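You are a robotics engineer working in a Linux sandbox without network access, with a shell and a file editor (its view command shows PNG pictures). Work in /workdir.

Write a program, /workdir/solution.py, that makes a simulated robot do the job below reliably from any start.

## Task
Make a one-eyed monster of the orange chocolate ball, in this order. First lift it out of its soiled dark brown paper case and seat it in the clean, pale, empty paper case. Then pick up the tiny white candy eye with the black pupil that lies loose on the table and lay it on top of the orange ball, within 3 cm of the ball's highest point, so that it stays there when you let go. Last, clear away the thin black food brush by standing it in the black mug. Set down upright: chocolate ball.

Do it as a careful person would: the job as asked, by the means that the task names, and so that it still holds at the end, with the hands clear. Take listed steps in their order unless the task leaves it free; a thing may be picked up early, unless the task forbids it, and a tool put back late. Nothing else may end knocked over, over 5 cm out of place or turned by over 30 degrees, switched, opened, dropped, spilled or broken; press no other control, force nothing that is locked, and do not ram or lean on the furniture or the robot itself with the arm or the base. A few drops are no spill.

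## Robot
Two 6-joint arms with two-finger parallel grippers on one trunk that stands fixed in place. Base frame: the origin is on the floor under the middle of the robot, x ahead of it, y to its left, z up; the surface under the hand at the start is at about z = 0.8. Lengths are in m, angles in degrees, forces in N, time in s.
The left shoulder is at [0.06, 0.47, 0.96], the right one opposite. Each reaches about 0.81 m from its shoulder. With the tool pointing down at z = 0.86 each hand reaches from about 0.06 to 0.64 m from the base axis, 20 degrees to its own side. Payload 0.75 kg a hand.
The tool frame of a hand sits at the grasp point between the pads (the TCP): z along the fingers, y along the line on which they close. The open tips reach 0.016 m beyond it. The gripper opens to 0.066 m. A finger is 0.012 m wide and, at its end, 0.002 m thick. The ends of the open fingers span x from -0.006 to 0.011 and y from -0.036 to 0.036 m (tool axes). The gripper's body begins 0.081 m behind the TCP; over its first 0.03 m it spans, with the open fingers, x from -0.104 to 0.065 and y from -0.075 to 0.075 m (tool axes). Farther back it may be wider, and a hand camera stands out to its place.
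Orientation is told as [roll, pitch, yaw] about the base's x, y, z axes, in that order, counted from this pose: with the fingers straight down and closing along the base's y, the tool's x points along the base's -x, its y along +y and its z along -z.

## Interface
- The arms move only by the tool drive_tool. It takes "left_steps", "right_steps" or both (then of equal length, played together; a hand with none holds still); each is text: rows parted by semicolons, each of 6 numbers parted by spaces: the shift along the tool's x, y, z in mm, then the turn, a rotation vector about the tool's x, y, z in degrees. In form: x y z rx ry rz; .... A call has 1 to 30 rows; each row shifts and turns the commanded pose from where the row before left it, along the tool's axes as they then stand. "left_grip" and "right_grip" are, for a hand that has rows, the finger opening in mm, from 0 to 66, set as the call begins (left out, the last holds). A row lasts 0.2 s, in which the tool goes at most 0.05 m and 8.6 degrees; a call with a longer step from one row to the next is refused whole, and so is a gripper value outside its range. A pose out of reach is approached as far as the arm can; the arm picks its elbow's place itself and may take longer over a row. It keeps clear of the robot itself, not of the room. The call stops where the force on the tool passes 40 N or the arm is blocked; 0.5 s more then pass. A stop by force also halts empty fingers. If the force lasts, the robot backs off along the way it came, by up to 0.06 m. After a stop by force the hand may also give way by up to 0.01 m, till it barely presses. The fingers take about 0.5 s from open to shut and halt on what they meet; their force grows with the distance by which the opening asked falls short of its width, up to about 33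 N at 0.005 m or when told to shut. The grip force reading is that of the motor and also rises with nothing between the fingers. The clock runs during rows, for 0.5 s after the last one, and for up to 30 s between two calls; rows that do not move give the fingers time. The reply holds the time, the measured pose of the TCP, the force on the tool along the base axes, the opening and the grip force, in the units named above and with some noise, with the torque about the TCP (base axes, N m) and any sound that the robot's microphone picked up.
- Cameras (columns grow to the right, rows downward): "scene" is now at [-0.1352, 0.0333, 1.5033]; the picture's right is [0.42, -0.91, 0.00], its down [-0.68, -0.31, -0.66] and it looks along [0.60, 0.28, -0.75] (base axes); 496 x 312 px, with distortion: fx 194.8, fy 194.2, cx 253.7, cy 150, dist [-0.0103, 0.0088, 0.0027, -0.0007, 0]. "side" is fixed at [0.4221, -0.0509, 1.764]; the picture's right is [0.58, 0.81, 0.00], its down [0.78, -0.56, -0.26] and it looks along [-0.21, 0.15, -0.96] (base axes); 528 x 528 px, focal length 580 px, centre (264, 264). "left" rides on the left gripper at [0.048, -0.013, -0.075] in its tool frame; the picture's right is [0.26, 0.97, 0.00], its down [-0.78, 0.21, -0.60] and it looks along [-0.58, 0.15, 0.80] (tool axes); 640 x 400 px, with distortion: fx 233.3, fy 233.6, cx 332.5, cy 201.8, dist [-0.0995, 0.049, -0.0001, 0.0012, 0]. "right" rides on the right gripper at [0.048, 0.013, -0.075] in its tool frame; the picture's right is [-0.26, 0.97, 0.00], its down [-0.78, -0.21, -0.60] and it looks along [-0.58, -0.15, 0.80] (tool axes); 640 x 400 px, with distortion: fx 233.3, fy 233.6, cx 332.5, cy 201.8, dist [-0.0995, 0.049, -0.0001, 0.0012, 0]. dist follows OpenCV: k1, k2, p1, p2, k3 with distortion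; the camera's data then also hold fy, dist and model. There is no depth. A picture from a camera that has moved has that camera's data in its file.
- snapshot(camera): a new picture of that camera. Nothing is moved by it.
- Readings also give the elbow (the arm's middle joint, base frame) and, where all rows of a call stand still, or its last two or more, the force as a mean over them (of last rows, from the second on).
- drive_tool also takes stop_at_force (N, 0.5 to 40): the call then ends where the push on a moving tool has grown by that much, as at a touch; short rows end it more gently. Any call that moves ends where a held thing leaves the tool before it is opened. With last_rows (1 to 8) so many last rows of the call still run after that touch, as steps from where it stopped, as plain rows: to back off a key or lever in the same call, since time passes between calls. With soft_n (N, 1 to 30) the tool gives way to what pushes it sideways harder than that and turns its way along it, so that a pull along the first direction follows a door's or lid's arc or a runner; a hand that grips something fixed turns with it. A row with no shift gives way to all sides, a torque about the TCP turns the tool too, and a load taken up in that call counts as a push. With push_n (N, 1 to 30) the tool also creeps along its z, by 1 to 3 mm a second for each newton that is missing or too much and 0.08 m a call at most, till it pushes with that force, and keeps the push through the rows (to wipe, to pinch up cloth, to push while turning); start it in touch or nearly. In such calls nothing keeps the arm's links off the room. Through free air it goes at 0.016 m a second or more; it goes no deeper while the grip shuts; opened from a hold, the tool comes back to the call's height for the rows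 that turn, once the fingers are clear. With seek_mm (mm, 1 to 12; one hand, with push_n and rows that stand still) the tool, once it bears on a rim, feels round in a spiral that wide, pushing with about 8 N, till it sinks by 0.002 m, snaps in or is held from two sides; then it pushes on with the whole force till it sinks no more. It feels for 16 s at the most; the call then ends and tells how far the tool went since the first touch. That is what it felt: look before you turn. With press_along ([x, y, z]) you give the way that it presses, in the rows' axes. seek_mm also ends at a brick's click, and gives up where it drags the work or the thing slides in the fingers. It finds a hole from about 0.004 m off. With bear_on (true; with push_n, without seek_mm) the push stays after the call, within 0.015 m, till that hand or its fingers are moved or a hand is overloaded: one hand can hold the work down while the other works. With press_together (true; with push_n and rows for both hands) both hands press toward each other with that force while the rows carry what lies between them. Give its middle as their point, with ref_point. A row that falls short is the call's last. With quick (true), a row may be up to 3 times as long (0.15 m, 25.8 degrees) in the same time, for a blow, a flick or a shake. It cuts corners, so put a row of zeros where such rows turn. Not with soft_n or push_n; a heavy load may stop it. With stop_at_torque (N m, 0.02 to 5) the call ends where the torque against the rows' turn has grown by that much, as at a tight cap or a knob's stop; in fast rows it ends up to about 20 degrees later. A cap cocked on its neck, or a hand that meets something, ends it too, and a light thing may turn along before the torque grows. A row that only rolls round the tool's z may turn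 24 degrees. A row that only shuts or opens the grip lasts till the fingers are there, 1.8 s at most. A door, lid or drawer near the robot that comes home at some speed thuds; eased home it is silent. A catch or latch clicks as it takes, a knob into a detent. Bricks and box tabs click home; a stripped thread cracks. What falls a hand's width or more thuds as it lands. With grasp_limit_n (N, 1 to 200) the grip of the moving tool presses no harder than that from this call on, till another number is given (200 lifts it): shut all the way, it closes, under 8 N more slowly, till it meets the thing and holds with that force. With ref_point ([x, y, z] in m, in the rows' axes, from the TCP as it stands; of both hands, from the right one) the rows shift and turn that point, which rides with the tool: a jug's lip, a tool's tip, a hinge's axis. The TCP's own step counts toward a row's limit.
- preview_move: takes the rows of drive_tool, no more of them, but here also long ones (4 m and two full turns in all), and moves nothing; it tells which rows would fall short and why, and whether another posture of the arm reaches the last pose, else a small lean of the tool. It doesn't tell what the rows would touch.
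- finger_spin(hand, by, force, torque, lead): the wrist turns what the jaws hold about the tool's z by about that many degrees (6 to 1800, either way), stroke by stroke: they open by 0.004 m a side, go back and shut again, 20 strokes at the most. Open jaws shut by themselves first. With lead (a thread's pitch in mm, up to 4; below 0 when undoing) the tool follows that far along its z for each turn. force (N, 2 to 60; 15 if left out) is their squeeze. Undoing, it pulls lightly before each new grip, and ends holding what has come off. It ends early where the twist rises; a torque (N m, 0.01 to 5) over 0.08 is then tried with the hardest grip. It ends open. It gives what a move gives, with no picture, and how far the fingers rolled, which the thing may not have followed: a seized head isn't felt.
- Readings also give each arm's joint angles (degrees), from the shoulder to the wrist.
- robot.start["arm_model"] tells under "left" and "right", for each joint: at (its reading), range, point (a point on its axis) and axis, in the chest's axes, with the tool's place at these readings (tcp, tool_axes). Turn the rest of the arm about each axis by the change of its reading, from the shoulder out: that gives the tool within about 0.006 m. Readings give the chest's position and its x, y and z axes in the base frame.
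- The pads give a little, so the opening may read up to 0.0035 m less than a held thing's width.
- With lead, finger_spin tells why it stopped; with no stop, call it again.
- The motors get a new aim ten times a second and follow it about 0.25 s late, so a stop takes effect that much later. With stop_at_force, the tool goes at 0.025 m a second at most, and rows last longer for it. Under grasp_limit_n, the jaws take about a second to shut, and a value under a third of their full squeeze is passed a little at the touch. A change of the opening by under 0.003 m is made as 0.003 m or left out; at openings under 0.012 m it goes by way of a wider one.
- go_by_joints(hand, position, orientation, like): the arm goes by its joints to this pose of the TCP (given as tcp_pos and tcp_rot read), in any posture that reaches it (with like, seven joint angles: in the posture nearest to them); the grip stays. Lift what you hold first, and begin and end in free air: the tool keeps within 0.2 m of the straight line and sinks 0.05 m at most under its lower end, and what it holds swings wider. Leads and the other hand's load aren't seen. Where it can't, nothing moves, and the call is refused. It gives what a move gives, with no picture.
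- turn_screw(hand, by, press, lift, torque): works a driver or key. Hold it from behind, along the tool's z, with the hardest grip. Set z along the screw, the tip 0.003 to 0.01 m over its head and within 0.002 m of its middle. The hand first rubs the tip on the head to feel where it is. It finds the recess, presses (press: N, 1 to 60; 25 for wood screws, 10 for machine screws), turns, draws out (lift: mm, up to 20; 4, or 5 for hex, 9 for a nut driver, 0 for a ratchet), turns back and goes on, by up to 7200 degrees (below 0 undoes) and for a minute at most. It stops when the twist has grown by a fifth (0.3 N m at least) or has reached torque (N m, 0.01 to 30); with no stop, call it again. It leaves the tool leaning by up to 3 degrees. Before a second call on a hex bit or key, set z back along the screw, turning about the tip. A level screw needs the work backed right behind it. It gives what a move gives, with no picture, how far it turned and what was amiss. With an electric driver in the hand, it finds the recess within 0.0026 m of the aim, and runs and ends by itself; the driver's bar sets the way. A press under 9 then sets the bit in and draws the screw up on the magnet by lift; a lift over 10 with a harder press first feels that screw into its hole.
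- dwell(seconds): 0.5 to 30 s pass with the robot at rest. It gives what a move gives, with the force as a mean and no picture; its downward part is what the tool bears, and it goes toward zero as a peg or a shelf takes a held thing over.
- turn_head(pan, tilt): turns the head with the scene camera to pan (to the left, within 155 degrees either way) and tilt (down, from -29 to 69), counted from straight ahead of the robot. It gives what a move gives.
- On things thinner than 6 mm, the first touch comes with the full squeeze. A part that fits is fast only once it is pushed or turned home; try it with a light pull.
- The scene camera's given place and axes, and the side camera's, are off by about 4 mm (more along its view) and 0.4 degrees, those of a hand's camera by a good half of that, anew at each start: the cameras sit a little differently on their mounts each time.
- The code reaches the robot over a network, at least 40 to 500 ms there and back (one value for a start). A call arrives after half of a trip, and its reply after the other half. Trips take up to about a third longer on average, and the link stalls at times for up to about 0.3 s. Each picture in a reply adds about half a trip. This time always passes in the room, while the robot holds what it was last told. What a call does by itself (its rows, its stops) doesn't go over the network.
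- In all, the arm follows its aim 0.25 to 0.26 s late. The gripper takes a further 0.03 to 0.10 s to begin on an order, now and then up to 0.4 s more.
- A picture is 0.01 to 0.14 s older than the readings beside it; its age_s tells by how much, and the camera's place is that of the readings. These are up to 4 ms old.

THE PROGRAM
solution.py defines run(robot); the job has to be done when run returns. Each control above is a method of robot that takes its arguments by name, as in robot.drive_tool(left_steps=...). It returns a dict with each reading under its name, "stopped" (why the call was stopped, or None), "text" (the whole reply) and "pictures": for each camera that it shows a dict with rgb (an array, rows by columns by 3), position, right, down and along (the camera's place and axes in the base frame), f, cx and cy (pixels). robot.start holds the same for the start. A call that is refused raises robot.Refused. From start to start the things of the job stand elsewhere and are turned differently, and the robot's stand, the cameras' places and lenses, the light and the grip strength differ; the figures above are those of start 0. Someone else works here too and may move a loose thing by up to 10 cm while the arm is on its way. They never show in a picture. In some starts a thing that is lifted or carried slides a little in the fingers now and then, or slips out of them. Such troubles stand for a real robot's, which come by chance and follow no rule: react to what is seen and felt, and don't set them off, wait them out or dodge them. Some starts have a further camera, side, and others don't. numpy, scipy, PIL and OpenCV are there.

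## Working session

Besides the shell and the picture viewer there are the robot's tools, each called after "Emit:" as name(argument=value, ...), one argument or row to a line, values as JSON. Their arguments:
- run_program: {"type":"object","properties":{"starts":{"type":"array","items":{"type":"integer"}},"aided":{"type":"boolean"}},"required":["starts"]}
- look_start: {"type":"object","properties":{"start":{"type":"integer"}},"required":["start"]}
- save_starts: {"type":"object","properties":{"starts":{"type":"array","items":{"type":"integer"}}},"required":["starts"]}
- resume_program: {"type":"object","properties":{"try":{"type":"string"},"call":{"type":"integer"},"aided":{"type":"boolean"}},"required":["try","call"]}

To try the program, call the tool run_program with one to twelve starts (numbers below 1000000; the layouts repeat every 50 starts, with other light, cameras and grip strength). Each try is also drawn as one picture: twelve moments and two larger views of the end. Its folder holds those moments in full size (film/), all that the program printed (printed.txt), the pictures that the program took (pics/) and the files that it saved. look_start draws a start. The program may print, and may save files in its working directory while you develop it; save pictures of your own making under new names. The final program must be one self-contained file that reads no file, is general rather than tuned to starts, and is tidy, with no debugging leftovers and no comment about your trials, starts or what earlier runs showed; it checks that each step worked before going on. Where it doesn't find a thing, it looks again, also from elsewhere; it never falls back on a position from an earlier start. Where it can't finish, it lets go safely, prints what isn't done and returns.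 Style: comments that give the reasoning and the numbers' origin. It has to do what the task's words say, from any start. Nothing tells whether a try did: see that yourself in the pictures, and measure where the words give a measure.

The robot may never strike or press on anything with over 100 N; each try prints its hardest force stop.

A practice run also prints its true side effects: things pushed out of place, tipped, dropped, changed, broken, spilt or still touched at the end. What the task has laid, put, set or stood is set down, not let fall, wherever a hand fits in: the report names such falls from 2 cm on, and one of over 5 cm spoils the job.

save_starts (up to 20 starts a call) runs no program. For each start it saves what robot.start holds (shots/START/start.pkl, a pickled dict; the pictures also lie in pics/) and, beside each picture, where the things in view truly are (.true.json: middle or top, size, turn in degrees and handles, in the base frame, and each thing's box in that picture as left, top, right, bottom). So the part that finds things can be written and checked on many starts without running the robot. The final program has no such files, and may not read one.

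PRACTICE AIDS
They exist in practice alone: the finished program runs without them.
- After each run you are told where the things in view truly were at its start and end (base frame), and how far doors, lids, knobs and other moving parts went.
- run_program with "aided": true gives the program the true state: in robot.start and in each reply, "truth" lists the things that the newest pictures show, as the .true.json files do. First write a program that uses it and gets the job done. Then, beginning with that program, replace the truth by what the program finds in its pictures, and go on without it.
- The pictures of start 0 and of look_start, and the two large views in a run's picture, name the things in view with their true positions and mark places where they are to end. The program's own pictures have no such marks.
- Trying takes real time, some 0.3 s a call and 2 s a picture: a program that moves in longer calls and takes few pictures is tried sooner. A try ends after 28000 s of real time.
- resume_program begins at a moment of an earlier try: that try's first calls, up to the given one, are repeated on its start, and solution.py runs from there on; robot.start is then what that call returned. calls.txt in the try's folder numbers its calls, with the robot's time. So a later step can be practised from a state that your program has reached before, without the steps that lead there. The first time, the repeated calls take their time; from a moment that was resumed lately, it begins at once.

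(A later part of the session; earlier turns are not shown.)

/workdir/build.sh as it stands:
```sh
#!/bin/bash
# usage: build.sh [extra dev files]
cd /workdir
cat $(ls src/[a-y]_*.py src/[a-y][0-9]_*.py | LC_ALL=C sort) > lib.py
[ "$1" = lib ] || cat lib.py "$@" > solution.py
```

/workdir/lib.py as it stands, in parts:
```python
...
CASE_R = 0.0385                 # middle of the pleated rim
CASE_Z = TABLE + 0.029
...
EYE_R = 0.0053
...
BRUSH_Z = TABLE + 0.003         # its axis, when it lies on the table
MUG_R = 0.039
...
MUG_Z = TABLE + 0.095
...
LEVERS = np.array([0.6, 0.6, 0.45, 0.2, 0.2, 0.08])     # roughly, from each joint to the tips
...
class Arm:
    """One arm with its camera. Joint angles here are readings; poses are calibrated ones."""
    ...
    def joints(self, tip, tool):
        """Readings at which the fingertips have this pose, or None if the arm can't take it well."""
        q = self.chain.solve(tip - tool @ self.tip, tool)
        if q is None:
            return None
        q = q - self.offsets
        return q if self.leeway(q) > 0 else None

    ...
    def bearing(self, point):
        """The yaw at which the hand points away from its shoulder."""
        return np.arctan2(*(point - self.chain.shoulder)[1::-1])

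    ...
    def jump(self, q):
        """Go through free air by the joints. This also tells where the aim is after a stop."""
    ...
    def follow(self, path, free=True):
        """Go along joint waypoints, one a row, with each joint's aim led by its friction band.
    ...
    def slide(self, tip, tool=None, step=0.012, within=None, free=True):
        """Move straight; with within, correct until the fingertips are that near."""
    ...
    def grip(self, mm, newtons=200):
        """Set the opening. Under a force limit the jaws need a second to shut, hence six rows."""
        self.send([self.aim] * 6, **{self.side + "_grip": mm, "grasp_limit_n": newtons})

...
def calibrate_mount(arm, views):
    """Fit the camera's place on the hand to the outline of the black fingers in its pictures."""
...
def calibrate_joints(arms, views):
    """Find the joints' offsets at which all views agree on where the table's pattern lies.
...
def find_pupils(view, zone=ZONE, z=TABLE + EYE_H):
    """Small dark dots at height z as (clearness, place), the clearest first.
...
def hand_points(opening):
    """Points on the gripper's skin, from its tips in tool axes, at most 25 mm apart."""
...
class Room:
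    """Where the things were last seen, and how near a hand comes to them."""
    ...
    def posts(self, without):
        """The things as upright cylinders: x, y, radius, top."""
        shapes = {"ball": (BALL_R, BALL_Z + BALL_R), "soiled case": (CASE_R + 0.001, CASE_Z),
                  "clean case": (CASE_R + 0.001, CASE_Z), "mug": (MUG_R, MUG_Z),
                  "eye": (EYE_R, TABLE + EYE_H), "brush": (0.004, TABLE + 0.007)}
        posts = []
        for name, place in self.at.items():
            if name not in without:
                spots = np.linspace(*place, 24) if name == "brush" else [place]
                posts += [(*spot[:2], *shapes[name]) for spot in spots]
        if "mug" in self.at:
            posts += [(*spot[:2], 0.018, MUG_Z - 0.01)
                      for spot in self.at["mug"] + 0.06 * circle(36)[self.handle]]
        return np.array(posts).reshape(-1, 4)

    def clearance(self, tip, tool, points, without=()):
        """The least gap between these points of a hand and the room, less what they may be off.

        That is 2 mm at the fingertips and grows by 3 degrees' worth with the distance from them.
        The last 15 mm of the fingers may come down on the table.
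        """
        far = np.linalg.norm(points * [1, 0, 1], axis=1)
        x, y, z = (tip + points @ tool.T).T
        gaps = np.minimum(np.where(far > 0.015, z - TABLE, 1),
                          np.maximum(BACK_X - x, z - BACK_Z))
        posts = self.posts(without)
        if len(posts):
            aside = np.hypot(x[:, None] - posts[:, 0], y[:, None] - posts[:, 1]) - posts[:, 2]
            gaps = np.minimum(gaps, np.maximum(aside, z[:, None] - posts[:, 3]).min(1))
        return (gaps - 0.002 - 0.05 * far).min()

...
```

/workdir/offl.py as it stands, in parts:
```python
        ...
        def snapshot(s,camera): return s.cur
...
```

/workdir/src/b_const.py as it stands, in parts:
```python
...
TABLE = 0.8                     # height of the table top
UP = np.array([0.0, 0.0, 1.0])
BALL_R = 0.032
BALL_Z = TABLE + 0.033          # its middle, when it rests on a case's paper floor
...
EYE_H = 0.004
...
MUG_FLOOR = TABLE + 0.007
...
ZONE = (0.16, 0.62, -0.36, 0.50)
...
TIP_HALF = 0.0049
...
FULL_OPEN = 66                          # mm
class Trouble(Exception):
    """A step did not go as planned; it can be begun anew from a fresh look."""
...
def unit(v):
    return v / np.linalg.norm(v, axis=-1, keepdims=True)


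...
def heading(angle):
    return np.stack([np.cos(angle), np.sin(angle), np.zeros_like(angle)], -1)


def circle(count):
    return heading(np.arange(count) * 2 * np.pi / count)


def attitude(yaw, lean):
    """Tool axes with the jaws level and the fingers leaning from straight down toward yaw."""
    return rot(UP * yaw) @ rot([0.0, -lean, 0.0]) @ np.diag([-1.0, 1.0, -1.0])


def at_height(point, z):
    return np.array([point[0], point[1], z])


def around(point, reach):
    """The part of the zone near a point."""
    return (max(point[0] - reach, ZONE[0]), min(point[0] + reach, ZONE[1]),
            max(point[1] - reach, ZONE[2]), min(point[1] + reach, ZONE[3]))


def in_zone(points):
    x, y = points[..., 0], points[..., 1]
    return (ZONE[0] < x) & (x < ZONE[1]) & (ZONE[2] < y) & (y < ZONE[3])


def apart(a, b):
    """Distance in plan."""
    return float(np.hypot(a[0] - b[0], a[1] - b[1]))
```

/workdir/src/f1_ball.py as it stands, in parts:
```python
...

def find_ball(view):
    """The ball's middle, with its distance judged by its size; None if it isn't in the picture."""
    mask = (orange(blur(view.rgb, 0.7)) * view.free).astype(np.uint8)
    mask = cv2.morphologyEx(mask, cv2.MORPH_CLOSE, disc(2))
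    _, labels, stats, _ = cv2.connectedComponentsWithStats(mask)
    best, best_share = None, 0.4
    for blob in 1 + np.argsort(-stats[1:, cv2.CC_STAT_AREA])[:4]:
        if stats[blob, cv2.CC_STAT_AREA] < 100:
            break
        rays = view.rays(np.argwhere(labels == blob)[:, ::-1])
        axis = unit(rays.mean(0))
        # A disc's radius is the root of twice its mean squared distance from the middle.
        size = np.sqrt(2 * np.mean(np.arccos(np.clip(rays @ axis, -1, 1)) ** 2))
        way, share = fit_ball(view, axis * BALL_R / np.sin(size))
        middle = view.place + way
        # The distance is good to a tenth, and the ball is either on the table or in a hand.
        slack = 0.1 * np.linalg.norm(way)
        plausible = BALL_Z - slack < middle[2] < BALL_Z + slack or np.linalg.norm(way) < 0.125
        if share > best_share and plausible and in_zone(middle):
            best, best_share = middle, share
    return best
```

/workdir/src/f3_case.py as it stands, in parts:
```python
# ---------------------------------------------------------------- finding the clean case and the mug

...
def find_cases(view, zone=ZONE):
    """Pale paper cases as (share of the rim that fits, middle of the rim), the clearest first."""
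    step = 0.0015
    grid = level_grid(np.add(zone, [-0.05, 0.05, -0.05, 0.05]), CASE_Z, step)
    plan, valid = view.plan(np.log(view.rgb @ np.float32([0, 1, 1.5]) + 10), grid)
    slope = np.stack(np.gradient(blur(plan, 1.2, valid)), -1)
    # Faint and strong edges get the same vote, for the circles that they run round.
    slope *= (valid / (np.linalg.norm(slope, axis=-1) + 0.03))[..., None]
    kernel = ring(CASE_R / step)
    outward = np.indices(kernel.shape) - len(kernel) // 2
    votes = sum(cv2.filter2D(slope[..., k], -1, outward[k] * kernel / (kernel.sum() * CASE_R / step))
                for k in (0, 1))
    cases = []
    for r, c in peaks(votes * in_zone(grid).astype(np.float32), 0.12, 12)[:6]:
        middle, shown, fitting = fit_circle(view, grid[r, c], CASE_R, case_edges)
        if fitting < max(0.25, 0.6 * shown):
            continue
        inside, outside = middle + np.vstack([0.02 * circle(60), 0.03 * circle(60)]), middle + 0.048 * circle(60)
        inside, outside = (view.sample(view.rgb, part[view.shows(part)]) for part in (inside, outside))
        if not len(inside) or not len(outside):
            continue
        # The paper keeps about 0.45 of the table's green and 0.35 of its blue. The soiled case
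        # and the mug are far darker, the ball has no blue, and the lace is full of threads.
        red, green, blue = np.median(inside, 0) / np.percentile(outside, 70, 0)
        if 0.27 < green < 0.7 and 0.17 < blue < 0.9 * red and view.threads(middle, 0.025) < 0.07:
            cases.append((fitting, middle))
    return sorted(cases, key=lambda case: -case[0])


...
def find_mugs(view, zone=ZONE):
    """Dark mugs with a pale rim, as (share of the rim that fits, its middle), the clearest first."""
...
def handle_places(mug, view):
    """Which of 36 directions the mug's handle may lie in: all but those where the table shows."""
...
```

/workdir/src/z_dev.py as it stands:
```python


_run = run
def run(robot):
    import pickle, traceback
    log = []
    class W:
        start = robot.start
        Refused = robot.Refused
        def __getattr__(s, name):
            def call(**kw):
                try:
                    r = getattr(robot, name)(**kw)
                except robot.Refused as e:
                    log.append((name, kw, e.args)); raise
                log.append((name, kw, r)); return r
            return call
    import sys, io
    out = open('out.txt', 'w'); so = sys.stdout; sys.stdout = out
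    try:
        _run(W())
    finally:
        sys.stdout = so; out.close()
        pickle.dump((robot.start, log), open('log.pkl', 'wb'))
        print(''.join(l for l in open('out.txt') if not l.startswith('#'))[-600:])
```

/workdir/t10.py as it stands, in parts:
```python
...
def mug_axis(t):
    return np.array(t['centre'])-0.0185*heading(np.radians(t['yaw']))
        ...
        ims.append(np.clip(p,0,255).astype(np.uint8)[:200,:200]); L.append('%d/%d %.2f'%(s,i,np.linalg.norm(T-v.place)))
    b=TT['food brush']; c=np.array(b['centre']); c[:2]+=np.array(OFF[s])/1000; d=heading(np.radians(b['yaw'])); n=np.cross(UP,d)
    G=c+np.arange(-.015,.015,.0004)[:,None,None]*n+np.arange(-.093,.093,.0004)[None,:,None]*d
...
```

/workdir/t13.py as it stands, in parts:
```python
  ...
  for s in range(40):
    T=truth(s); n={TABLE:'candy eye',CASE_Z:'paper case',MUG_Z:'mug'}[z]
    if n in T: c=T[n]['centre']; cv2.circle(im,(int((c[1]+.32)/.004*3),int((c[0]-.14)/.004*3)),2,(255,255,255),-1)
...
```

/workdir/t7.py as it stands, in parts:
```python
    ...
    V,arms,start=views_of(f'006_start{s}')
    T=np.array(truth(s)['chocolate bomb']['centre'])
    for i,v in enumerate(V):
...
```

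View /workdir/pics/a.png

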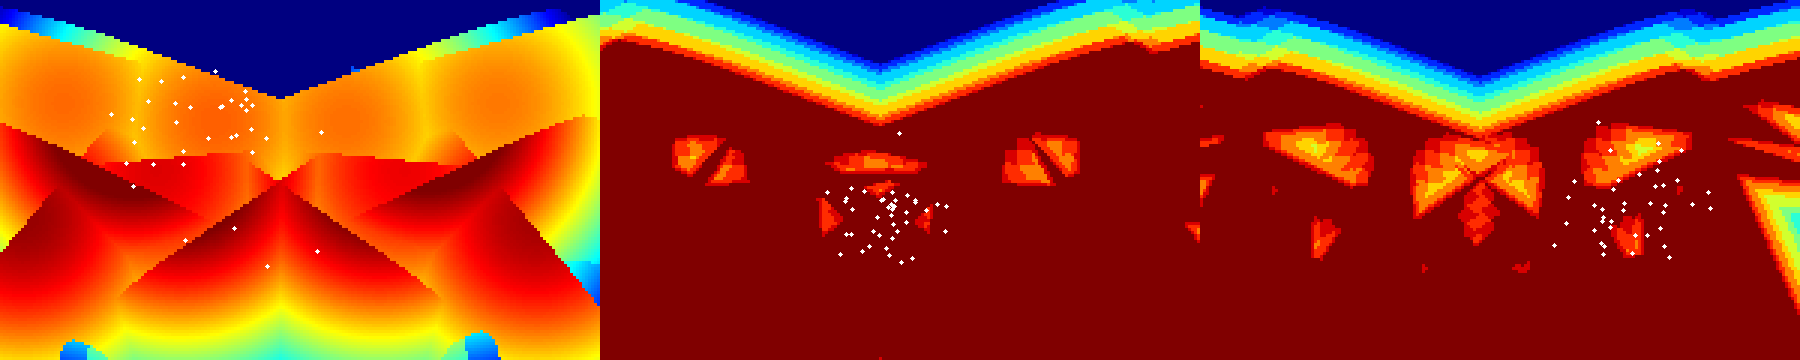

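```bash
cd /workdir && cat > src/h_job.py <<'E'
# ---------------------------------------------------------------- the job

# Fingertip poses of the left hand (x, y, z, yaw, lean in degrees) from which its camera covers
# its half of the zone; the right hand's are mirrored. They differ enough to tell the joints'
# errors apart, and keep 65 mm above the mug, since the arm isn't calibrated yet.
SURVEY = [(0.30, 0.35, 1.00, 0, -12), (0.29, 0.12, 1.00, -18, -16), (0.35, 0.15, 1.00, 5, -6),
          (0.41, 0.21, 0.98, -20, 0), (0.42, 0.13, 0.97, -50, 25), (0.36, 0.27, 0.96, 10, 25),
          (0.46, 0.35, 0.97, -65, 5)]
PARK = (0.30, 0.45, 1.05, 0, 0)
MIRROR_Y = 0.05     # the middle of the things

FINDERS = {"ball": find_balls, "clean case": find_cases, "mug": find_mugs, "eye": find_pupils,
           "brush": find_brushes}


def posture(arm, x, y, z, yaw, lean):
    return arm.joints(np.array([x, MIRROR_Y + arm.sign * (y - MIRROR_Y), z]),
                      attitude(np.radians(arm.sign * yaw), np.radians(lean)))


def middle_of(place):
    return place.reshape(-1, 3).mean(0)


def stand_off(tip, tool):
    """Where a hand waits and looks: what lies at tip is then well inside the camera's picture."""
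    return tip - 0.045 * tool[:, 2] + 0.015 * tool[:, 0] + 0.035 * UP


class Job:
    def __init__(self, robot):
        self.robot, self.room = robot, Room()
        self.arms = [Arm(robot, "right"), Arm(robot, "left")]

    # ------------------------------------------------------------ getting about

    def travel(self, arm, goal, load=None):
        """Go by the joints, raising the arm at the shoulder on the way as far as it takes."""
        points = hand_points(arm.opening) if load is None else np.vstack([hand_points(arm.opening), load])

        def gap(q):
            return self.room.clearance(*arm.pose(q), points)

        enough = min(0.02, gap(arm.q), gap(goal)) - 0.002
        for raised in np.radians([0, 4, 8, 14, 22, 32]):
            up = np.eye(6)[1] * raised
            path = []
            for a, b in itertools.pairwise([arm.q, arm.q - up, goal - up, goal]):
                path += list(np.linspace(a, b, int(np.ceil(np.max(np.abs(b - a) * LEVERS) / 0.035)) + 1)[1:])
            if all(gap(q) >= enough for q in path):
                return arm.follow(path)
        raise Trouble("the %s arm finds no free way" % arm.side)

    def park(self, arm):
        if np.abs(posture(arm, *PARK) - arm.q).max() > np.radians(5):
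            self.travel(arm, posture(arm, *PARK))

    def hover(self, arm, tip, tool, load=None):
        """Bring one hand to a pose in free air, with the other out of its way."""
        self.park(self.arms[arm is self.arms[0]])
        goal = arm.joints(tip, tool)
        if goal is None:
            raise Trouble("the %s arm doesn't reach" % arm.side)
        self.travel(arm, goal, load)

    # ------------------------------------------------------------ looking

    def survey(self):
        views = []
        for arm in self.arms:
            arm.jump(posture(arm, *PARK))
        for arm in self.arms:
            own = []
            for pose in SURVEY:
                self.travel(arm, posture(arm, *pose))
                own.append(arm.look())
            self.park(arm)
            calibrate_mount(arm, own)
            views += own
        print("# cal", calibrate_joints(self.arms, views))
        for name, find in FINDERS.items():
            found = [(*sight, view) for view in views for sight in find(view)]
            if found:
                self.room.at[name] = max(found, key=lambda sight: sight[0])[1]
            if name == "mug":
                for _, place, view in found:
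                    if apart(place, self.room.at[name]) < 0.01:
                        self.room.handle &= handle_places(place, view)
        self.room.at["ball"] = at_height(self.room.at["ball"], BALL_Z)
        self.room.at["soiled case"] = self.room.at["ball"].copy()
        print("# found", self.room.at, self.room.handle * 1)

    def measure(self, arm, name, view=None):
        """Look at a thing that should be before the camera, and note where it is."""
        view, before = view or arm.look(), self.room.at[name]
        sights = FINDERS[name](view, around(middle_of(before), 0.14))
        if not sights:
            raise Trouble("the %s isn't where it was" % name)
        self.room.at[name] = sights[0][1]
        print("# measure", name, sights[0][0], 1000 * sights[0][1], 1000 * (sights[0][1] - before))
        return sights[0][1]

    # ------------------------------------------------------------ planning

    def plan_transfer(self, start, end, grasp, openings, without):
        """The arm and tool axes for taking a thing from start to end without tipping it.

        grasp gives the fingertips' place for a thing's place and tool axes. The lean has to be
        the same at both ends; the least one that reaches leaves the hand the most room.
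        """
        options = []
        for arm, lean in itertools.product(self.arms, range(10, 60, 5)):
            choices = []
            for place, opening, skip in zip((start, end), openings, without):
                points, scored = hand_points(opening), []
                for turn in range(-60, 61, 10):
                    tool = attitude(arm.bearing(place) + np.radians(turn), np.radians(lean))
                    tip = grasp(place, tool)
                    poses = [(tip + 0.045 * UP, tool), (tip, tool), (stand_off(tip, tool), tool)]
                    scored.append((self.room.merit(arm, poses, points, skip) - abs(turn) / 500, tool))
                choices.append(max(scored, key=lambda choice: choice[0]))
            options.append((min(choices[0][0], choices[1][0]) - lean / 100, lean, arm, choices))
        merit, lean, arm, choices = max(options, key=lambda option: option[0])
        print("# plan", arm.side, lean, merit, choices[0][0], choices[1][0])
        if merit + lean / 100 < -0.15:
            raise Trouble("neither hand can reach both places")
        return arm, choices[0][1], choices[1][1]

    def touch_down(self, arm, tip, tool):
        """Lower the fingertips to tip, and on in 2 mm steps until they lag 2 mm behind.

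        The arm is so soft that this lag presses with under 1 N.
        """
        for depth in (0.002, 0.004, 0.006, 0.008):
            arm.slide(tip - depth * UP, tool, step=0.005, free=False)
            print("# touch", depth, 1000 * (arm.pose()[0] - tip))
            if arm.pose()[0][2] > tip[2] - depth + 0.002:
                return
        raise Trouble("the fingers don't meet what should be there")

    # ------------------------------------------------------------ the ball

    def move_ball(self):
        room = self.room

        def grasp(ball, tool):
            return at_height(ball, BALL_Z) + tool @ [-0.001, 0, 0.0065]

        skip = ("ball", "soiled case", "clean case")
        arm, pick, put = self.plan_transfer(room.at["ball"], room.at["clean case"], grasp,
                                            (0.066, 0.066), (skip[:2], skip))
        self.hover(arm, stand_off(grasp(room.at["clean case"], put), put), put)
        self.measure(arm, "clean case")
        self.hover(arm, stand_off(grasp(room.at["ball"], pick), pick), pick)
        ball = self.measure(arm, "ball")
        arm.slide(grasp(ball, pick) + 0.02 * UP, pick, within=0.0015)
        ball = self.measure(arm, "ball")
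        tip = ball + pick @ [-0.001, 0, 0.0065]
        arm.slide(tip + 0.018 * UP, pick, within=0.001)
        print("# above", 1000 * (arm.pose()[0] - tip))
        arm.slide(tip, pick, step=0.004, free=False)
        print("# down", 1000 * (arm.pose()[0] - tip))
        self.measure(arm, "ball")
        arm.grip(0, 5)
        print("# grip", arm.opening, arm.squeeze, 1000 * (arm.pose()[0] - tip))
        self.measure(arm, "ball")
        arm.slide(arm.pose()[0] + 0.045 * UP, pick, step=0.006)
        ball = self.measure(arm, "ball")
        print("# lifted", arm.opening, arm.squeeze, 1000 * (ball - arm.pose()[0]) @ arm.pose()[1])
        arm.slide(grasp(room.at["clean case"], put) + 0.045 * UP, put)
        view = arm.look()
        room.at["ball"] = room.at["clean case"]
        ball = self.measure(arm, "ball", view)
        held = (ball - arm.pose()[0]) @ arm.pose()[1]
        print("# carried", arm.opening, arm.squeeze, 1000 * held, find_cases(view))
        tip = at_height(room.at["clean case"], BALL_Z) - put @ held
        arm.slide(tip + 0.02 * UP, put, within=0.0015)
        arm.look()
        self.touch_down(arm, tip, put)
        arm.look()
        arm.grip(FULL_OPEN)
        arm.slide(arm.pose()[0] + 0.025 * UP, put, step=0.005, free=False)
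        arm.slide(stand_off(tip, put), put)
        self.measure(arm, "ball")

    # ------------------------------------------------------------ the eye

    def place_eye(self):
        room = self.room

        def grasp(base, tool):
            """The tips' lowest corners are level with the eye's base, just behind its middle."""
            low = np.sign(-tool[2, 0]) * TIP_HALF * tool[:, 0]
            return base - low * [0.5, 0.5, 1]

        top = at_height(room.at["ball"], BALL_Z + BALL_R)
        arm, pick, put = self.plan_transfer(at_height(room.at["eye"], TABLE), top, grasp,
                                            (0.024, 0.024), (("eye",), ("eye", "ball")))
        self.hover(arm, stand_off(grasp(at_height(room.at["eye"], TABLE), pick), pick), pick)
        arm.grip(24)
        eye = self.measure(arm, "eye")
        arm.slide(grasp(at_height(eye, TABLE), pick) + 0.012 * UP, pick, within=0.0015)
        eye = self.measure(arm, "eye")
        tip = grasp(at_height(eye, TABLE), pick)
        arm.slide(tip + 0.008 * UP, pick, within=0.001)
        self.touch_down(arm, tip, pick)
        eye = self.measure(arm, "eye")
        print("# eye in hand", 1000 * (eye - arm.pose()[0]) @ arm.pose()[1])
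        arm.grip(0, 6)
        print("# grip", arm.opening, arm.squeeze, 1000 * (arm.pose()[0] - tip))
        arm.look()
        arm.slide(arm.pose()[0] + 0.02 * UP, pick, step=0.005, free=False)
        print("# lifted", arm.opening, arm.squeeze)
        arm.look()
        arm.slide(stand_off(tip, pick), pick)
        self.hover(arm, stand_off(grasp(top, put), put), put)
        ball = self.measure(arm, "ball")
        arm.slide(grasp(ball + BALL_R * UP, put) + 0.012 * UP, put, within=0.0015)
        arm.look()
        tip = grasp(ball + BALL_R * UP, put)
        self.touch_down(arm, tip, put)
        arm.look()
        arm.grip(24)
        arm.look()
        arm.slide(arm.pose()[0] + 0.02 * UP, put, step=0.004, free=False)
        arm.slide(stand_off(tip, put), put)
        view = arm.look()
        room.at.pop("eye")
        print("# eye on ball", [(c, 1000 * (p - ball)) for c, p in find_pupils(view, around(ball, 0.04), ball[2] + BALL_R + EYE_H)])

    # ------------------------------------------------------------ the brush

    def stow_brush(self):
        room = self.room
        options = []
        ends = room.at["brush"]
        for arm, held, sign, lean in itertools.product(self.arms, (0, 1), (1, -1), (20, 30, 40)):
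            way = unit(ends[1 - held] - ends[held])
            pick = attitude(np.arctan2(sign * way[1], sign * way[0]), np.radians(sign * lean))
            spot = ends[held] + GRIP_AT * way
            tip = at_height(spot, TABLE) - sign * TIP_HALF * pick[:, 0] * [0.5, 0.5, 1]
            merit = room.merit(arm, [(tip, pick), (stand_off(tip, pick), pick), (tip + 0.1 * UP, pick)],
                               hand_points(0.024), ("brush",))
            if merit < -0.5:
                continue
            foot = (ends[1 - held] - tip) @ pick
            for turn in range(-180, 180, 15):
                put = attitude(arm.bearing(room.at["mug"]) + np.radians(turn), np.radians(sign * (lean + 22 - 90)))
                down = put @ way @ pick if False else put @ (way @ pick)
                end = at_height(room.at["mug"] + down * 0.044 / -down[2], MUG_FLOOR) - put @ foot
                rest = room.merit(arm, [(end, put), (end + 0.115 * UP, put)], hand_points(0.024), ("brush",))
                options.append((min(merit, rest) - 0.3 * held - abs(turn) / 500 - abs(lean - 30) / 200 - (sign < 0) * 0.1, arm, held, sign, lean, turn, pick, put))
        merit, arm, held, sign, lean, turn, pick, put = max(options, key=lambda option: option[0])
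        print("# plan", arm.side, merit, held, sign, lean, turn)

        def grasp(ends):
            spot = ends[held] + GRIP_AT * unit(ends[1 - held] - ends[held])
            return at_height(spot, TABLE) - sign * TIP_HALF * pick[:, 0] * [0.5, 0.5, 1]

        def look():
            before = room.at["brush"]
            ends = self.measure(arm, "brush")
            if (ends[1] - ends[0]) @ (before[1] - before[0]) < 0:
                ends = room.at["brush"] = ends[::-1]
            return ends

        self.hover(arm, stand_off(grasp(ends), pick), pick)
        arm.grip(24)
        ends = look()
        arm.slide(grasp(ends) + 0.015 * UP, pick, within=0.0015)
        arm.look()
        tip = grasp(ends)
        self.touch_down(arm, tip, pick)
        arm.look()
        arm.grip(0, 20)
        print("# grip", arm.opening, arm.squeeze)
        load = (np.linspace(*ends, 12) - tip) @ pick
        foot, down = (ends[1 - held] - tip) @ pick, put @ (unit(ends[1 - held] - ends[held]) @ pick)
        arm.slide(arm.pose()[0] + 0.03 * UP, pick, step=0.006, free=False)
        arm.look()
        room.at.pop("brush")
        arm.slide(tip + 0.1 * UP, pick)
        end = at_height(room.at["mug"] + down * 0.044 / -down[2], MUG_FLOOR) - put @ foot
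        self.hover(arm, end + 0.115 * UP, put, load)
        print("# carried", arm.opening, arm.squeeze, find_mugs(arm.look()), room.at["mug"])
        self.robot.snapshot(camera="scene")
        arm.slide(end + 0.012 * UP, put)
        arm.look()
        arm.slide(end, put, step=0.004, free=False)
        print("# in", 1000 * (arm.pose()[0] - end))
        arm.grip(24)
        arm.look()
        arm.slide(end - 0.05 * put[:, 2] + 0.02 * UP, put)
        arm.look()
        self.park(arm)
        self.robot.snapshot(camera="scene")


GRIP_AT = 0.035


def run(robot):
    np.set_printoptions(precision=2, suppress=True, linewidth=200)
    job = Job(robot)
    robot.turn_head(pan=5, tilt=52)
    job.survey()
    for step in (job.move_ball, job.place_eye, job.stow_brush):
        try:
            step()
        except Trouble as trouble:
            print(step.__name__, trouble)
            return
E
python - <<'E'
s=open('/workdir/src/f1_ball.py').read()
s=s.replace('''def find_ball(view):
    """The ball's middle, with its distance judged by its size; None if it isn't in the picture."""''','''def find_balls(view, zone=ZONE):
    """Orange balls as (share of the outline that fits, middle); the size tells the distance."""''')
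s=s.replace("    best, best_share = None, 0.4\n","    balls = []\n")
s=s.replace('''        # The distance is good to a tenth, and the ball is either on the table or in a hand.
        slack = 0.1 * np.linalg.norm(way)
        plausible = BALL_Z - slack < middle[2] < BALL_Z + slack or np.linalg.norm(way) < 0.125
        if share > best_share and plausible and in_zone(middle):
            best, best_share = middle, share
    return best
''','''        # The distance is good to a tenth, and the ball is either on the table or in a hand.
        far = np.linalg.norm(way)
        if share > 0.35 and (abs(middle[2] - BALL_Z) < 0.1 * far or far < 0.125) and in_zone(middle, zone):
            balls.append((share, middle))
    return sorted(balls, key=lambda ball: -ball[0])
''')
open('/workdir/src/f1_ball.py','w').write(s)
s=open('/workdir/src/b_const.py').read()
s=s.replace("def in_zone(points):","def in_zone(points, zone):").replace("(ZONE[0] < x) & (x < ZONE[1]) & (ZONE[2] < y) & (y < ZONE[3])","(zone[0] < x) & (x < zone[1]) & (zone[2] < y) & (y < zone[3])")
open('/workdir/src/b_const.py','w').write(s)
s=open('/workdir/src/f3_case.py').read()
s=s.replace("in_zone(grid)","in_zone(grid, zone)")
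open('/workdir/src/f3_case.py','w').write(s)
E
cat > t14.py <<'E'
from offl import *
from t10 import mug_axis
import time
for s in range(40):
    from common import load
    d,T=load(s)
    class R: start=d
    job=Job(R); at=job.room.at
    if s==0: print([posture(a,*p) is not None for a in job.arms for p in SURVEY+[PARK]])
    if 'candy eye' not in T: continue
    at['ball']=np.array(T['chocolate bomb']['centre']); at['soiled case']=at['ball']; at['clean case']=np.array(T['paper case']['centre']); at['mug']=mug_axis(T['mug']); at['eye']=np.array(T['candy eye']['centre'])
    b=T['food brush']; c=np.array(b['centre']); dd=heading(np.radians(b['yaw'])); at['brush']=np.array([c-dd*.0765,c+dd*.0765])
    job.room.handle=circle(36)@heading(np.radians(T['mug']['yaw']))>0.95
    def stop(*a): raise KeyError
    job.hover=stop
    import io,contextlib
    f=io.StringIO(); t=time.time()
    with contextlib.redirect_stdout(f):
      for st in (job.move_ball,job.place_eye,job.stow_brush):
        try: st()
        except KeyError: pass
        except Trouble as e: print('TROUBLE')
        at['ball']=at_height(at['clean case'],BALL_Z)
    import re
    print(s,re.sub(r'(\.\d\d)\d+',r'\1',f.getvalue().replace('# plan','|').replace('\n',' ')),'%.1f'%(time.time()-t))
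E
python t14.py
```

```text
[True, False, True, True, True, True, True, True, True, True, True, True, True, True, True, True]
0 | left 30 0.62 1.0 0.92 | left 10 0.68 0.78 1.0 | left 0.52 1 1 20 -60  1.2
1 | right 30 0.7 1.0 1.0 | left 15 0.73 0.88 1.0 | left 0.46 1 -1 20 -30  1.2
2 | right 30 0.7 1.0 1.0 | left 15 0.85 1.0 1.0 | right -9.3 1 1 30 0  1.1
3 | right 20 0.8 1.0 1.0 | left 10 0.9 1.0 1.0 | left 0.79 0 1 20 -75  1.2
4 | right 20 0.8 1.0 1.0 | left 10 0.9 1.0 1.0 | left 0.49 1 1 20 -75  1.2
5 | right 25 0.75 1.0 1.0 | left 10 0.9 1.0 1.0 | left 0.79 0 1 20 -75  1.3
6 | left 25 0.75 1.0 1.0 | left 10 0.9 1.0 1.0 | left -0.21 0 -1 40 0  1.3
7 | right 10 0.9 1.0 1.0 | left 10 0.9 1.0 1.0 | left 0.79 0 1 20 -75  1.5
8 | right 10 0.9 1.0 1.0 | right 10 0.9 1.0 1.0 | left 0.79 0 1 20 -75  1.2
9 | right 20 0.8 1.0 1.0 | left 10 0.9 1.0 1.0 | left 0.52 1 1 20 -60  1.3
10 | right 25 0.75 1.0 1.0 | left 10 0.9 1.0 1.0 | left 0.19 1 1 20 -60  1.3
13 | right 20 0.8 1.0 1.0 | left 15 0.85 1.0 1.0 | left 0.47 1 1 20 -90  1.2
14 | right 10 0.9 1.0 1.0 | right 10 0.9 1.0 1.0 | left 0.79 0 1 20 -75  1.3
15 | left 15 0.85 1.0 1.0 | left 10 0.9 1.0 1.0 | left -0.34 1 1 20 -60  1.2
16 | left 15 0.85 1.0 1.0 | left 10 0.9 1.0 1.0 | left 0.83 0 1 20 -60  1.2
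17 | right 10 0.9 1.0 1.0 | right 15 0.85 1.0 1.0 | left 0.46 1 1 20 -75  1.3
18 | right 10 0.9 1.0 1.0 | right 10 0.9 1.0 1.0 | left 0.49 1 1 20 -75  1.4Traceback (most recent call last):
  File "/workdir/t14.py", line 20, in <module>
    try: st()
         ~~^^
  File "/workdir/lib.py", line 1161, in stow_brush
    merit, arm, held, sign, lean, turn, pick, put = max(options, key=lambda option: option[0])
                                                    ~~~^^^^^^^^^^^^^^^^^^^^^^^^^^^^^^^^^^^^^^^
ValueError: max() iterable argument is empty
```

```bash
cd /workdir && wc -l lib.py src/*.py | tail -22 && python - <<'E'
s=open('src/h_job.py').read()
s=s.replace("(0.29, 0.12, 1.00, -18, -16)","(0.28, 0.15, 0.99, -20, -15)")
s=s.replace("(1, -1), (20, 30, 40))","(1, -1), (0, 10, 20, 30, 40))")
s=s.replace("(stand_off(tip, pick), pick), (tip + 0.1 * UP, pick)],","(stand_off(tip, pick), pick), (tip + 0.045 * UP, pick)],")
s=s.replace("arm.slide(tip + 0.1 * UP, pick)","arm.slide(stand_off(tip, pick), pick)")
s=s.replace("down = put @ way @ pick if False else put @ (way @ pick)","down = put @ (way @ pick)")
s=s.replace("abs(lean - 30) / 200","abs(lean - 20) / 200")
open('src/h_job.py','w').write(s)
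s=open('src/g_room.py').read()
s=s.replace('''        """The things as upright cylinders: x, y, radius, top."""
        shapes = {"ball": (BALL_R, BALL_Z + BALL_R), "soiled case": (CASE_R + 0.001, CASE_Z),
                  "clean case": (CASE_R + 0.001, CASE_Z), "mug": (MUG_R, MUG_Z),
                  "eye": (EYE_R, TABLE + EYE_H), "brush": (0.004, TABLE + 0.007)}''','''        """The things as upright cylinders with a padding: x, y, radius, top, padding."""
        shapes = {"ball": (0, BALL_Z, BALL_R), "soiled case": (CASE_R + 0.001, CASE_Z, 0),
                  "clean case": (CASE_R + 0.001, CASE_Z, 0), "mug": (MUG_R, MUG_Z, 0),
                  "eye": (EYE_R, TABLE + EYE_H, 0), "brush": (0, BRUSH_Z, 0.004)}''')
s=s.replace('''            posts += [(*spot[:2], 0.018, MUG_Z - 0.01)
                      for spot in self.at["mug"] + 0.06 * circle(36)[self.handle]]
        return np.array(posts).reshape(-1, 4)''','''            posts += [(*spot[:2], 0, TABLE + 0.066, 0.02)
                      for spot in self.at["mug"] + 0.058 * circle(36)[self.handle]]
        return np.array(posts).reshape(-1, 5)''')
s=s.replace('''            gaps = np.minimum(gaps, np.maximum(aside, z[:, None] - posts[:, 3]).min(1))''','''            above = z[:, None] - posts[:, 3]
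            outside = np.hypot(np.maximum(aside, 0), np.maximum(above, 0))
            depth = np.minimum(np.maximum(aside, above), 0)
            gaps = np.minimum(gaps, (outside + depth - posts[:, 4]).min(1))''')
open('src/g_room.py','w').write(s)
E
sed -i 's/except KeyError: pass/except KeyError: pass\n        except ValueError: print("EMPTY")/' t14.py; python t14.py
```

```text
  1220 lib.py
    16 src/a_head.py
    88 src/b_const.py
   106 src/c_view.py
   242 src/d_arm.py
   140 src/e_cal.py
    42 src/exp1.py
    37 src/exp2.py
    38 src/exp3.py
    14 src/exp4.py
    61 src/f1_ball.py
    30 src/f2_eye.py
    97 src/f3_case.py
    63 src/f4_brush.py
    65 src/g_room.py
   312 src/h_job.py
    62 src/kin0.py
    25 src/z_dev.py
  2658 total
[True, True, True, True, True, True, True, True, True, True, True, True, True, True, True, True]
0 | left 30 0.62 1.0 0.92 | left 10 0.86 0.96 1.0 | left 0.82 0 -1 10 -15  1.7
1 | right 30 0.7 1.0 1.0 | left 15 0.77 0.92 1.0 | left 0.77 0 1 10 90  1.5
2 | right 30 0.7 1.0 1.0 | left 15 0.85 1.0 1.0 | left 0.51 1 -1 10 -15  1.4
3 | right 20 0.8 1.0 1.0 | left 10 0.9 1.0 1.0 | left 0.85 0 1 20 -75  1.6
4 | right 20 0.8 1.0 1.0 | left 10 0.9 1.0 1.0 | left 0.72 0 1 0 -90  1.6
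5 | right 25 0.75 1.0 1.0 | left 10 0.9 1.0 1.0 | left 0.85 0 1 20 -75  1.7
6 | left 25 0.75 1.0 1.0 | left 10 0.9 1.0 1.0 | left 0.51 1 -1 10 -15  1.6
7 | right 10 0.9 1.0 1.0 | left 10 0.9 1.0 1.0 | left 0.85 0 1 20 -75  1.9
8 | right 10 0.9 1.0 1.0 | right 10 0.9 1.0 1.0 | left 0.85 0 1 20 -75  1.6
9 | right 20 0.8 1.0 1.0 | left 10 0.9 1.0 1.0 | left 0.58 1 1 20 -60  1.7
10 | right 25 0.75 1.0 1.0 | left 10 0.9 1.0 1.0 | left 0.74 0 -1 0 -30  1.6
13 | right 20 0.8 1.0 1.0 | left 15 0.85 1.0 1.0 | left 0.52 1 1 20 -90  1.5
14 | right 10 0.9 1.0 1.0 | right 10 0.9 1.0 1.0 | left 0.85 0 1 20 -75  1.6
15 | left 15 0.85 1.0 1.0 | left 10 0.9 1.0 1.0 | left 0.63 0 1 0 -75  1.7
16 | left 15 0.85 1.0 1.0 | left 10 0.9 1.0 1.0 | left 0.88 0 1 20 -60  1.5
17 | right 10 0.9 1.0 1.0 | right 15 0.85 1.0 1.0 | left 0.82 0 -1 10 -15  1.7
18 | right 10 0.9 1.0 1.0 | right 10 0.9 1.0 1.0 | left 0.54 1 1 20 -75  1.8
19 | right 20 0.8 1.0 1.0 | left 25 0.73 0.98 1.0 | left 0.35 1 1 0 -75  1.5
20 | right 10 0.9 1.0 1.0 | right 10 0.9 1.0 1.0 | left 0.79 0 1 10 -75  1.7
21 | right 10 0.9 1.0 1.0 | left 10 0.9 1.0 1.0 | left 0.58 1 1 20 -60  1.9
22 | right 25 0.75 1.0 1.0 | left 25 0.73 0.98 1.0 | left 0.77 0 -1 0 15  1.5
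24 | left 15 0.85 1.0 1.0 | left 10 0.9 1.0 1.0 | left 0.82 0 -1 10 -15  1.6
25 | right 20 0.8 1.0 1.0 | right 25 0.69 0.94 1.0 | left 0.54 1 1 20 -75  1.5
26 | left 25 0.69 1.0 0.94 | left 15 0.83 0.98 1.0 | left 0.82 0 -1 10 -15  1.3
27 | right 15 0.85 1.0 1.0 | right 20 0.8 1.0 1.0 | left 0.82 0 -1 10 -15  1.3
29 | right 15 0.85 1.0 1.0 | left 15 0.75 0.9 1.0 | left 0.85 0 1 20 -75  1.3
30 | right 25 0.75 1.0 1.0 | left 10 0.9 1.0 1.0 | left 0.79 0 1 10 -75  1.5
31 | right 30 0.67 0.98 1.0 | left 30 0.59 0.89 1.0 | left 0.82 0 -1 10 -15  1.5
32 | right 15 0.85 1.0 1.0 | left 10 0.9 1.0 1.0 | left 0.82 0 -1 10 -15  1.8
33 | right 15 0.85 1.0 1.0 | left 10 0.9 1.0 1.0 | left 0.79 0 1 10 -75  1.6
34 | right 15 0.85 1.0 1.0 | right 20 0.8 1.0 1.0 | left 0.85 0 1 20 -75  1.5
35 | right 20 0.8 1.0 1.0 | left 10 0.9 1.0 1.0 | left 0.82 0 -1 10 -15  1.7
36 | right 40 0.55 0.96 1.0 | left 10 0.9 1.0 1.0 | left 0.52 1 1 20 -90  1.3
37 | left 15 0.80 1.0 0.96 | left 10 0.9 1.0 1.0 | left 0.79 0 1 10 75  1.7
38 | right 30 0.7 1.0 1.0 | left 10 0.9 1.0 1.0 | left 0.85 0 1 20 -75  1.6
39 | right 20 0.8 1.0 1.0 | left 10 0.88 0.98 1.0 | left 0.85 0 1 20 60  1.9
```

```bash
cd /workdir && ./build.sh src/z_dev.py && python -c "import solution"
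```

```text
(no output)
```

Emit:
run_program(
  starts=[3,8],
  aided=true,
)

```text
start 3: the program ran to its end; ended at 149 s after 78 calls; force stops 0; side effects: none; picture: runs/008_start3/film.png
truly, at the start (base frame, m): chocolate bomb middle [0.43, -0.09, 0.833], turned -90.0 degrees; paper case middle [0.397, 0.07, 0.814], turned 30.0 degrees; candy eye middle [0.249, -0.105, 0.802], turned -56.0 degrees; food brush middle [0.318, 0.017, 0.803], turned -85.0 degrees; mug middle [0.38, 0.238, 0.847], turned -156.0 degrees; soiled paper case middle [0.43, -0.09, 0.814], turned -90.0 degrees; skeleton hand ornament middle [0.648, 0.218, 0.821], turned -90.0 degrees; chocolate bomb with eyes middle [0.661, 0.053, 0.833], turned -90.0 degrees
truly, at the end (base frame, m): chocolate bomb middle [0.397, 0.068, 0.833], turned -77.0 degrees; paper case middle [0.397, 0.07, 0.814], turned 30.0 degrees; candy eye middle [0.368, 0.035, 0.802], turned -10.0 degrees; food brush middle [0.318, 0.017, 0.803], turned -85.0 degrees; mug middle [0.38, 0.238, 0.847], turned -156.0 degrees; soiled paper case middle [0.43, -0.09, 0.814], turned -90.0 degrees; chocolate bomb with eyes middle [0.661, 0.053, 0.833], turned -90.0 degrees; paper case of the bomb with eyes middle [0.662, 0.05, 0.815], turned -70.0 degrees; round piping nozzle middle [0.522, -0.394, 0.814], turned -4.0 degrees; skeleton hand ornament middle [0.648, 0.218, 0.821], turned -90.0 degrees; round-tip piping bag middle [0.519, -0.488, 0.82]; small bowl middle [0.717, -0.006, 0.82], turned -90.0 degrees; grass piping nozzle middle [0.601, -0.394, 0.814], turned -177.0 degrees; string lights middle [0.761, 0.078, 0.81]; short flameless candle middle [0.698, -0.188, 0.875], turned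 -50.0 degrees; grass-tip piping bag middle [0.602, -0.488, 0.821]
truly, parts that move: right table drawer slides from 0 (shut) to 360 (open) mm: 0 at the start, 0 to 0 on the way, 0 at the end; left table drawer slides from 0 (shut) to 360 (open) mm: 0 at the start, 0 to 0 on the way, 0 at the end; remote off button slides from 0 (shut) to 2 (open) mm: -0 at the start, -0 to -0 on the way, -0 at the end; remote on button slides from 0 (shut) to 2 (open) mm: -0 at the start, -0 to -0 on the way, -0 at the end; string lights switch slides from -12 (shut) to 0 (open) mm: -0 at the start, -0 to -0 on the way, -0 at the end
       [ 0.33, -0.06,  0.8 ]]), 'soiled case': array([ 0.43, -0.09,  0.83])} [0 0 0 0 0 0 0 0 0 0 0 0 0 0 0 0 1 1 1 1 1 1 0 0 0 0 0 0 0 0 0 0 0 0 0 0]
place_eye the left arm was stopped: stopped in row 9 (left hand): the held thing left the tool; the commanded pose is now the measured one

start 8: the program ran to its end; ended at 188 s after 99 calls; force stops 1, the hardest at 40 N; side effects: none; picture: runs/008_start8/film.png
truly, at the start (base frame, m): chocolate bomb middle [0.43, -0.14, 0.833], turned -90.0 degrees; paper case middle [0.397, -0.017, 0.814], turned -96.0 degrees; candy eye middle [0.299, -0.144, 0.802], turned 12.0 degrees; food brush middle [0.287, -0.022, 0.803], turned -106.0 degrees; mug middle [0.403, 0.171, 0.847], turned -98.0 degrees; soiled paper case middle [0.43, -0.14, 0.814], turned -90.0 degrees; round piping nozzle middle [0.522, -0.444, 0.814], turned -4.0 degrees; short flameless candle middle [0.698, -0.238, 0.875], turned -50.0 degrees; right table drawer middle [0.471, -0.32, 0.683], slid to 0.0 (shut 0.0, open 0.36); grass piping nozzle middle [0.601, -0.444, 0.814], turned -177.0 degrees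; round-tip piping bag middle [0.519, -0.538, 0.82]; right eye of the bomb middle [0.663, -0.007, 0.866], turned -116.0 degrees; left eye of the bomb middle [0.655, 0.01, 0.866], turned -79.0 degrees
truly, at the end (base frame, m): chocolate bomb middle [0.396, -0.015, 0.833], turned -77.0 degrees; paper case middle [0.397, -0.016, 0.814], turned -96.0 degrees; candy eye middle [0.393, -0.019, 0.867], turned 13.0 degrees; food brush middle [0.285, -0.022, 0.803], turned -105.0 degrees; mug middle [0.382, 0.109, 0.847], turned -99.0 degrees; soiled paper case middle [0.43, -0.14, 0.814], turned -90.0 degrees; round piping nozzle middle [0.522, -0.444, 0.814], turned -4.0 degrees; left eye of the bomb middle [0.655, 0.01, 0.866], turned -79.0 degrees; chocolate bomb with eyes middle [0.661, 0.003, 0.833], turned -90.0 degrees; paper case of the bomb with eyes middle [0.662, 0.0, 0.815], turned -70.0 degrees; right eye of the bomb middle [0.663, -0.007, 0.866], turned -116.0 degrees; left table drawer middle [0.471, 0.32, 0.683], slid to 0.0 (shut 0.0, open 0.36); round-tip piping bag middle [0.519, -0.538, 0.82]; skeleton hand ornament middle [0.648, 0.168, 0.821], turned -90.0 degrees; right table drawer middle [0.471, -0.32, 0.683], slid to 0.0 (shut 0.0, open 0.36); grass piping nozzle middle [0.601, -0.444, 0.814], turned -177.0 degrees
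truly, parts that move: right table drawer slides from 0 (shut) to 360 (open) mm: 0 at the start, 0 to 0 on the way, 0 at the end; remote on button slides from 0 (shut) to 2 (open) mm: -0 at the start, -0 to -0 on the way, -0 at the end; left table drawer slides from 0 (shut) to 360 (open) mm: 0 at the start, 0 to 0 on the way, 0 at the end; remote off button slides from 0 (shut) to 2 (open) mm: -0 at the start, -0 to -0 on the way, -0 at the end; dial turns from 0 (shut) to 355 (open) degrees: 0 at the start, 0 to 0 on the way, 0 at the end; string lights switch slides from -12 (shut) to 0 (open) mm: -0 at the start, -0 to -0 on the way, -0 at the end
       [ 0.27, -0.1 ,  0.8 ]]), 'soiled case': array([ 0.43, -0.14,  0.83])} [0 0 0 0 0 0 0 0 0 0 0 0 0 0 0 0 0 0 0 0 0 0 0 0 0 0 1 1 0 0 0 0 0 0 0 0]
 [ 265.18 -100.09  803.  ]] [[-1.5  -2.8   0.  ]
 [-1.36 -2.84  0.  ]]
stow_brush the left arm was stopped: stopped in row 1 (left hand): the force on the tool passed its limit at 40 N (the readings are from after the stop); the commanded pose is now the measured one
```

```bash
cd /workdir && for s in 3 8; do grep -v "^ " runs/008_start$s/out.txt | cut -c1-190; done; tail -12 runs/008_start8/calls.txt | cut -c1-200
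```

```text
# cal 0.0007062672624049768
# found {'ball': array([ 0.43, -0.09,  0.83]), 'clean case': array([0.39, 0.07, 0.83]), 'mug': array([0.39, 0.25, 0.9 ]), 'eye': array([ 0.25, -0.1 ,  0.8 ]), 'brush': array([[ 0.31,  0.1 , 
# plan right 20 0.8 1.0 1.0
# measure clean case 0.6333333333333333 [394.74  75.38 829.  ] [-0.22  0.5   0.  ]
# measure ball 0.6416666666666667 [430.95 -83.76 833.15] [-0.52  1.52  0.15]
# measure ball 0.7666666666666667 [430.85 -83.92 833.99] [-0.1  -0.15  0.84]
# above [-0.21 -0.21 18.37]
# down [0.45 0.41 1.06]
# measure ball 0.6333333333333333 [430.86 -83.77 833.73] [ 0.01  0.15 -0.25]
# grip 0.063 4.2 [0.52 0.26 0.32]
# measure ball 0.625 [431.18 -83.95 833.89] [ 0.32 -0.18  0.15]
# measure ball 0.5666666666666667 [430.25 -85.36 869.15] [-0.93 -1.4  35.26]
# lifted 0.063 4.3 [ 3.23  0.06 -1.63]
# measure ball 0.6666666666666666 [394.5   75.67 864.63] [-0.25  0.29 35.63]
# carried 0.0625 2.9 [4.7  0.02 4.66] []
# touch 0.002 [ 1.04 -0.04  1.42]
# measure ball 0.5916666666666667 [396.25  74.7  832.47] [  1.75  -0.96 -32.16]
# plan left 10 0.9 1.0 1.0
# measure eye 0.4294892793893814 [ 253.83 -105.43  804.  ] [ 2.6  -5.32 -0.  ]
# measure eye 0.28541234374046326 [ 254.08 -106.17  804.  ] [ 0.26 -0.74  0.  ]
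# touch 0.002 [-0.58  0.65  5.68]
# measure eye 0.2769990909099579 [ 254.61 -106.92  804.  ] [ 0.53 -0.76  0.  ]
# eye in hand [1.17 0.61 2.35]
# grip 0.0097 9.6 [-6.24 -1.78  5.78]
# lifted 0.0095 9.1
place_eye the left arm was stopped: stopped in row 9 (left hand): the held thing left the tool; the commanded pose is now the measured one
# cal 0.0007352330629359262
# found {'ball': array([ 0.43, -0.14,  0.83]), 'clean case': array([ 0.4 , -0.02,  0.83]), 'mug': array([0.41, 0.19, 0.9 ]), 'eye': array([ 0.3 , -0.14,  0.8 ]), 'brush': array([[ 0.31,  0.0
# plan right 10 0.9 1.0 1.0
# measure clean case 0.7916666666666666 [396.8  -16.68 829.  ] [0.58 0.17 0.  ]
# measure ball 0.7416666666666667 [ 430.44 -139.46  832.68] [ 0.72  0.37 -0.32]
# measure ball 0.7583333333333333 [ 430.43 -139.54  833.39] [-0.01 -0.08  0.71]
# above [ 0.5   0.15 17.78]
# down [-0.78  0.46  0.65]
# measure ball 0.6916666666666667 [ 430.21 -139.    833.8 ] [-0.23  0.54  0.41]
# grip 0.0627 7.0 [-0.94  0.63  0.15]
# measure ball 0.7 [ 430.04 -138.48  833.31] [-0.17  0.52 -0.49]
# measure ball 0.6083333333333333 [ 430.23 -138.72  875.25] [ 0.19 -0.24 41.94]
# lifted 0.0627 6.7 [ 0.37 -0.07 -6.11]
# measure ball 0.6083333333333333 [397.81 -16.28 874.01] [ 1.02  0.4  45.01]
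# carried 0.0627 6.7 [ 0.89 -0.03 -3.59] []
# touch 0.002 [-0.63  0.99  0.05]
# measure ball 0.775 [395.01 -15.94 832.81] [ -2.81   0.33 -41.2 ]
# plan right 10 0.9 1.0 1.0
# measure eye 0.48225150883197787 [ 299.03 -142.52  804.  ] [ 0.84 -0.23 -0.  ]
# measure eye 0.33371816217899325 [ 298.83 -142.07  804.  ] [-0.2   0.45  0.  ]
# touch 0.002 [ 0.03 -0.08  0.09]
# measure eye 0.30798405408859253 [ 298.94 -142.07  804.  ] [ 0.11 -0.01  0.  ]
# eye in hand [ 1.73 -0.03 -3.41]
# grip 0.0127 4.1 [ 0.7  -0.15 -0.  ]
# lifted 0.0096 6.4
# measure ball 0.7083333333333334 [394.89 -16.41 832.77] [-0.11 -0.47 -0.03]
# touch 0.002 [-1.01 -1.2  -1.19]
# touch 0.004 [ 0.28  0.58 -0.5 ]
# eye on ball [(np.float64(0.3251474303007126), array([-2.09, -1.1 , 36.  ]))]
# plan left 0.85 0 1 20 -75
# measure brush 0.06400000000000006 [[ 305.53   47.49  803.  ]
# touch 0.002 [-1.06  0.15  2.86]
stow_brush the left arm was stopped: stopped in row 1 (left hand): the force on the tool passed its limit at 40 N (the readings are from after the stop); the commanded pose is now the measur
88 167.6 s drive_tool
89 167.8 s snapshot
90 172.4 s drive_tool
91 176.8 s drive_tool
92 178.9 s drive_tool
93 179.3 s snapshot
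94 182.0 s drive_tool
95 183.5 s drive_tool
96 183.8 s snapshot
97 185.9 s drive_tool
98 186.1 s snapshot
99 187.9 s drive_tool
```

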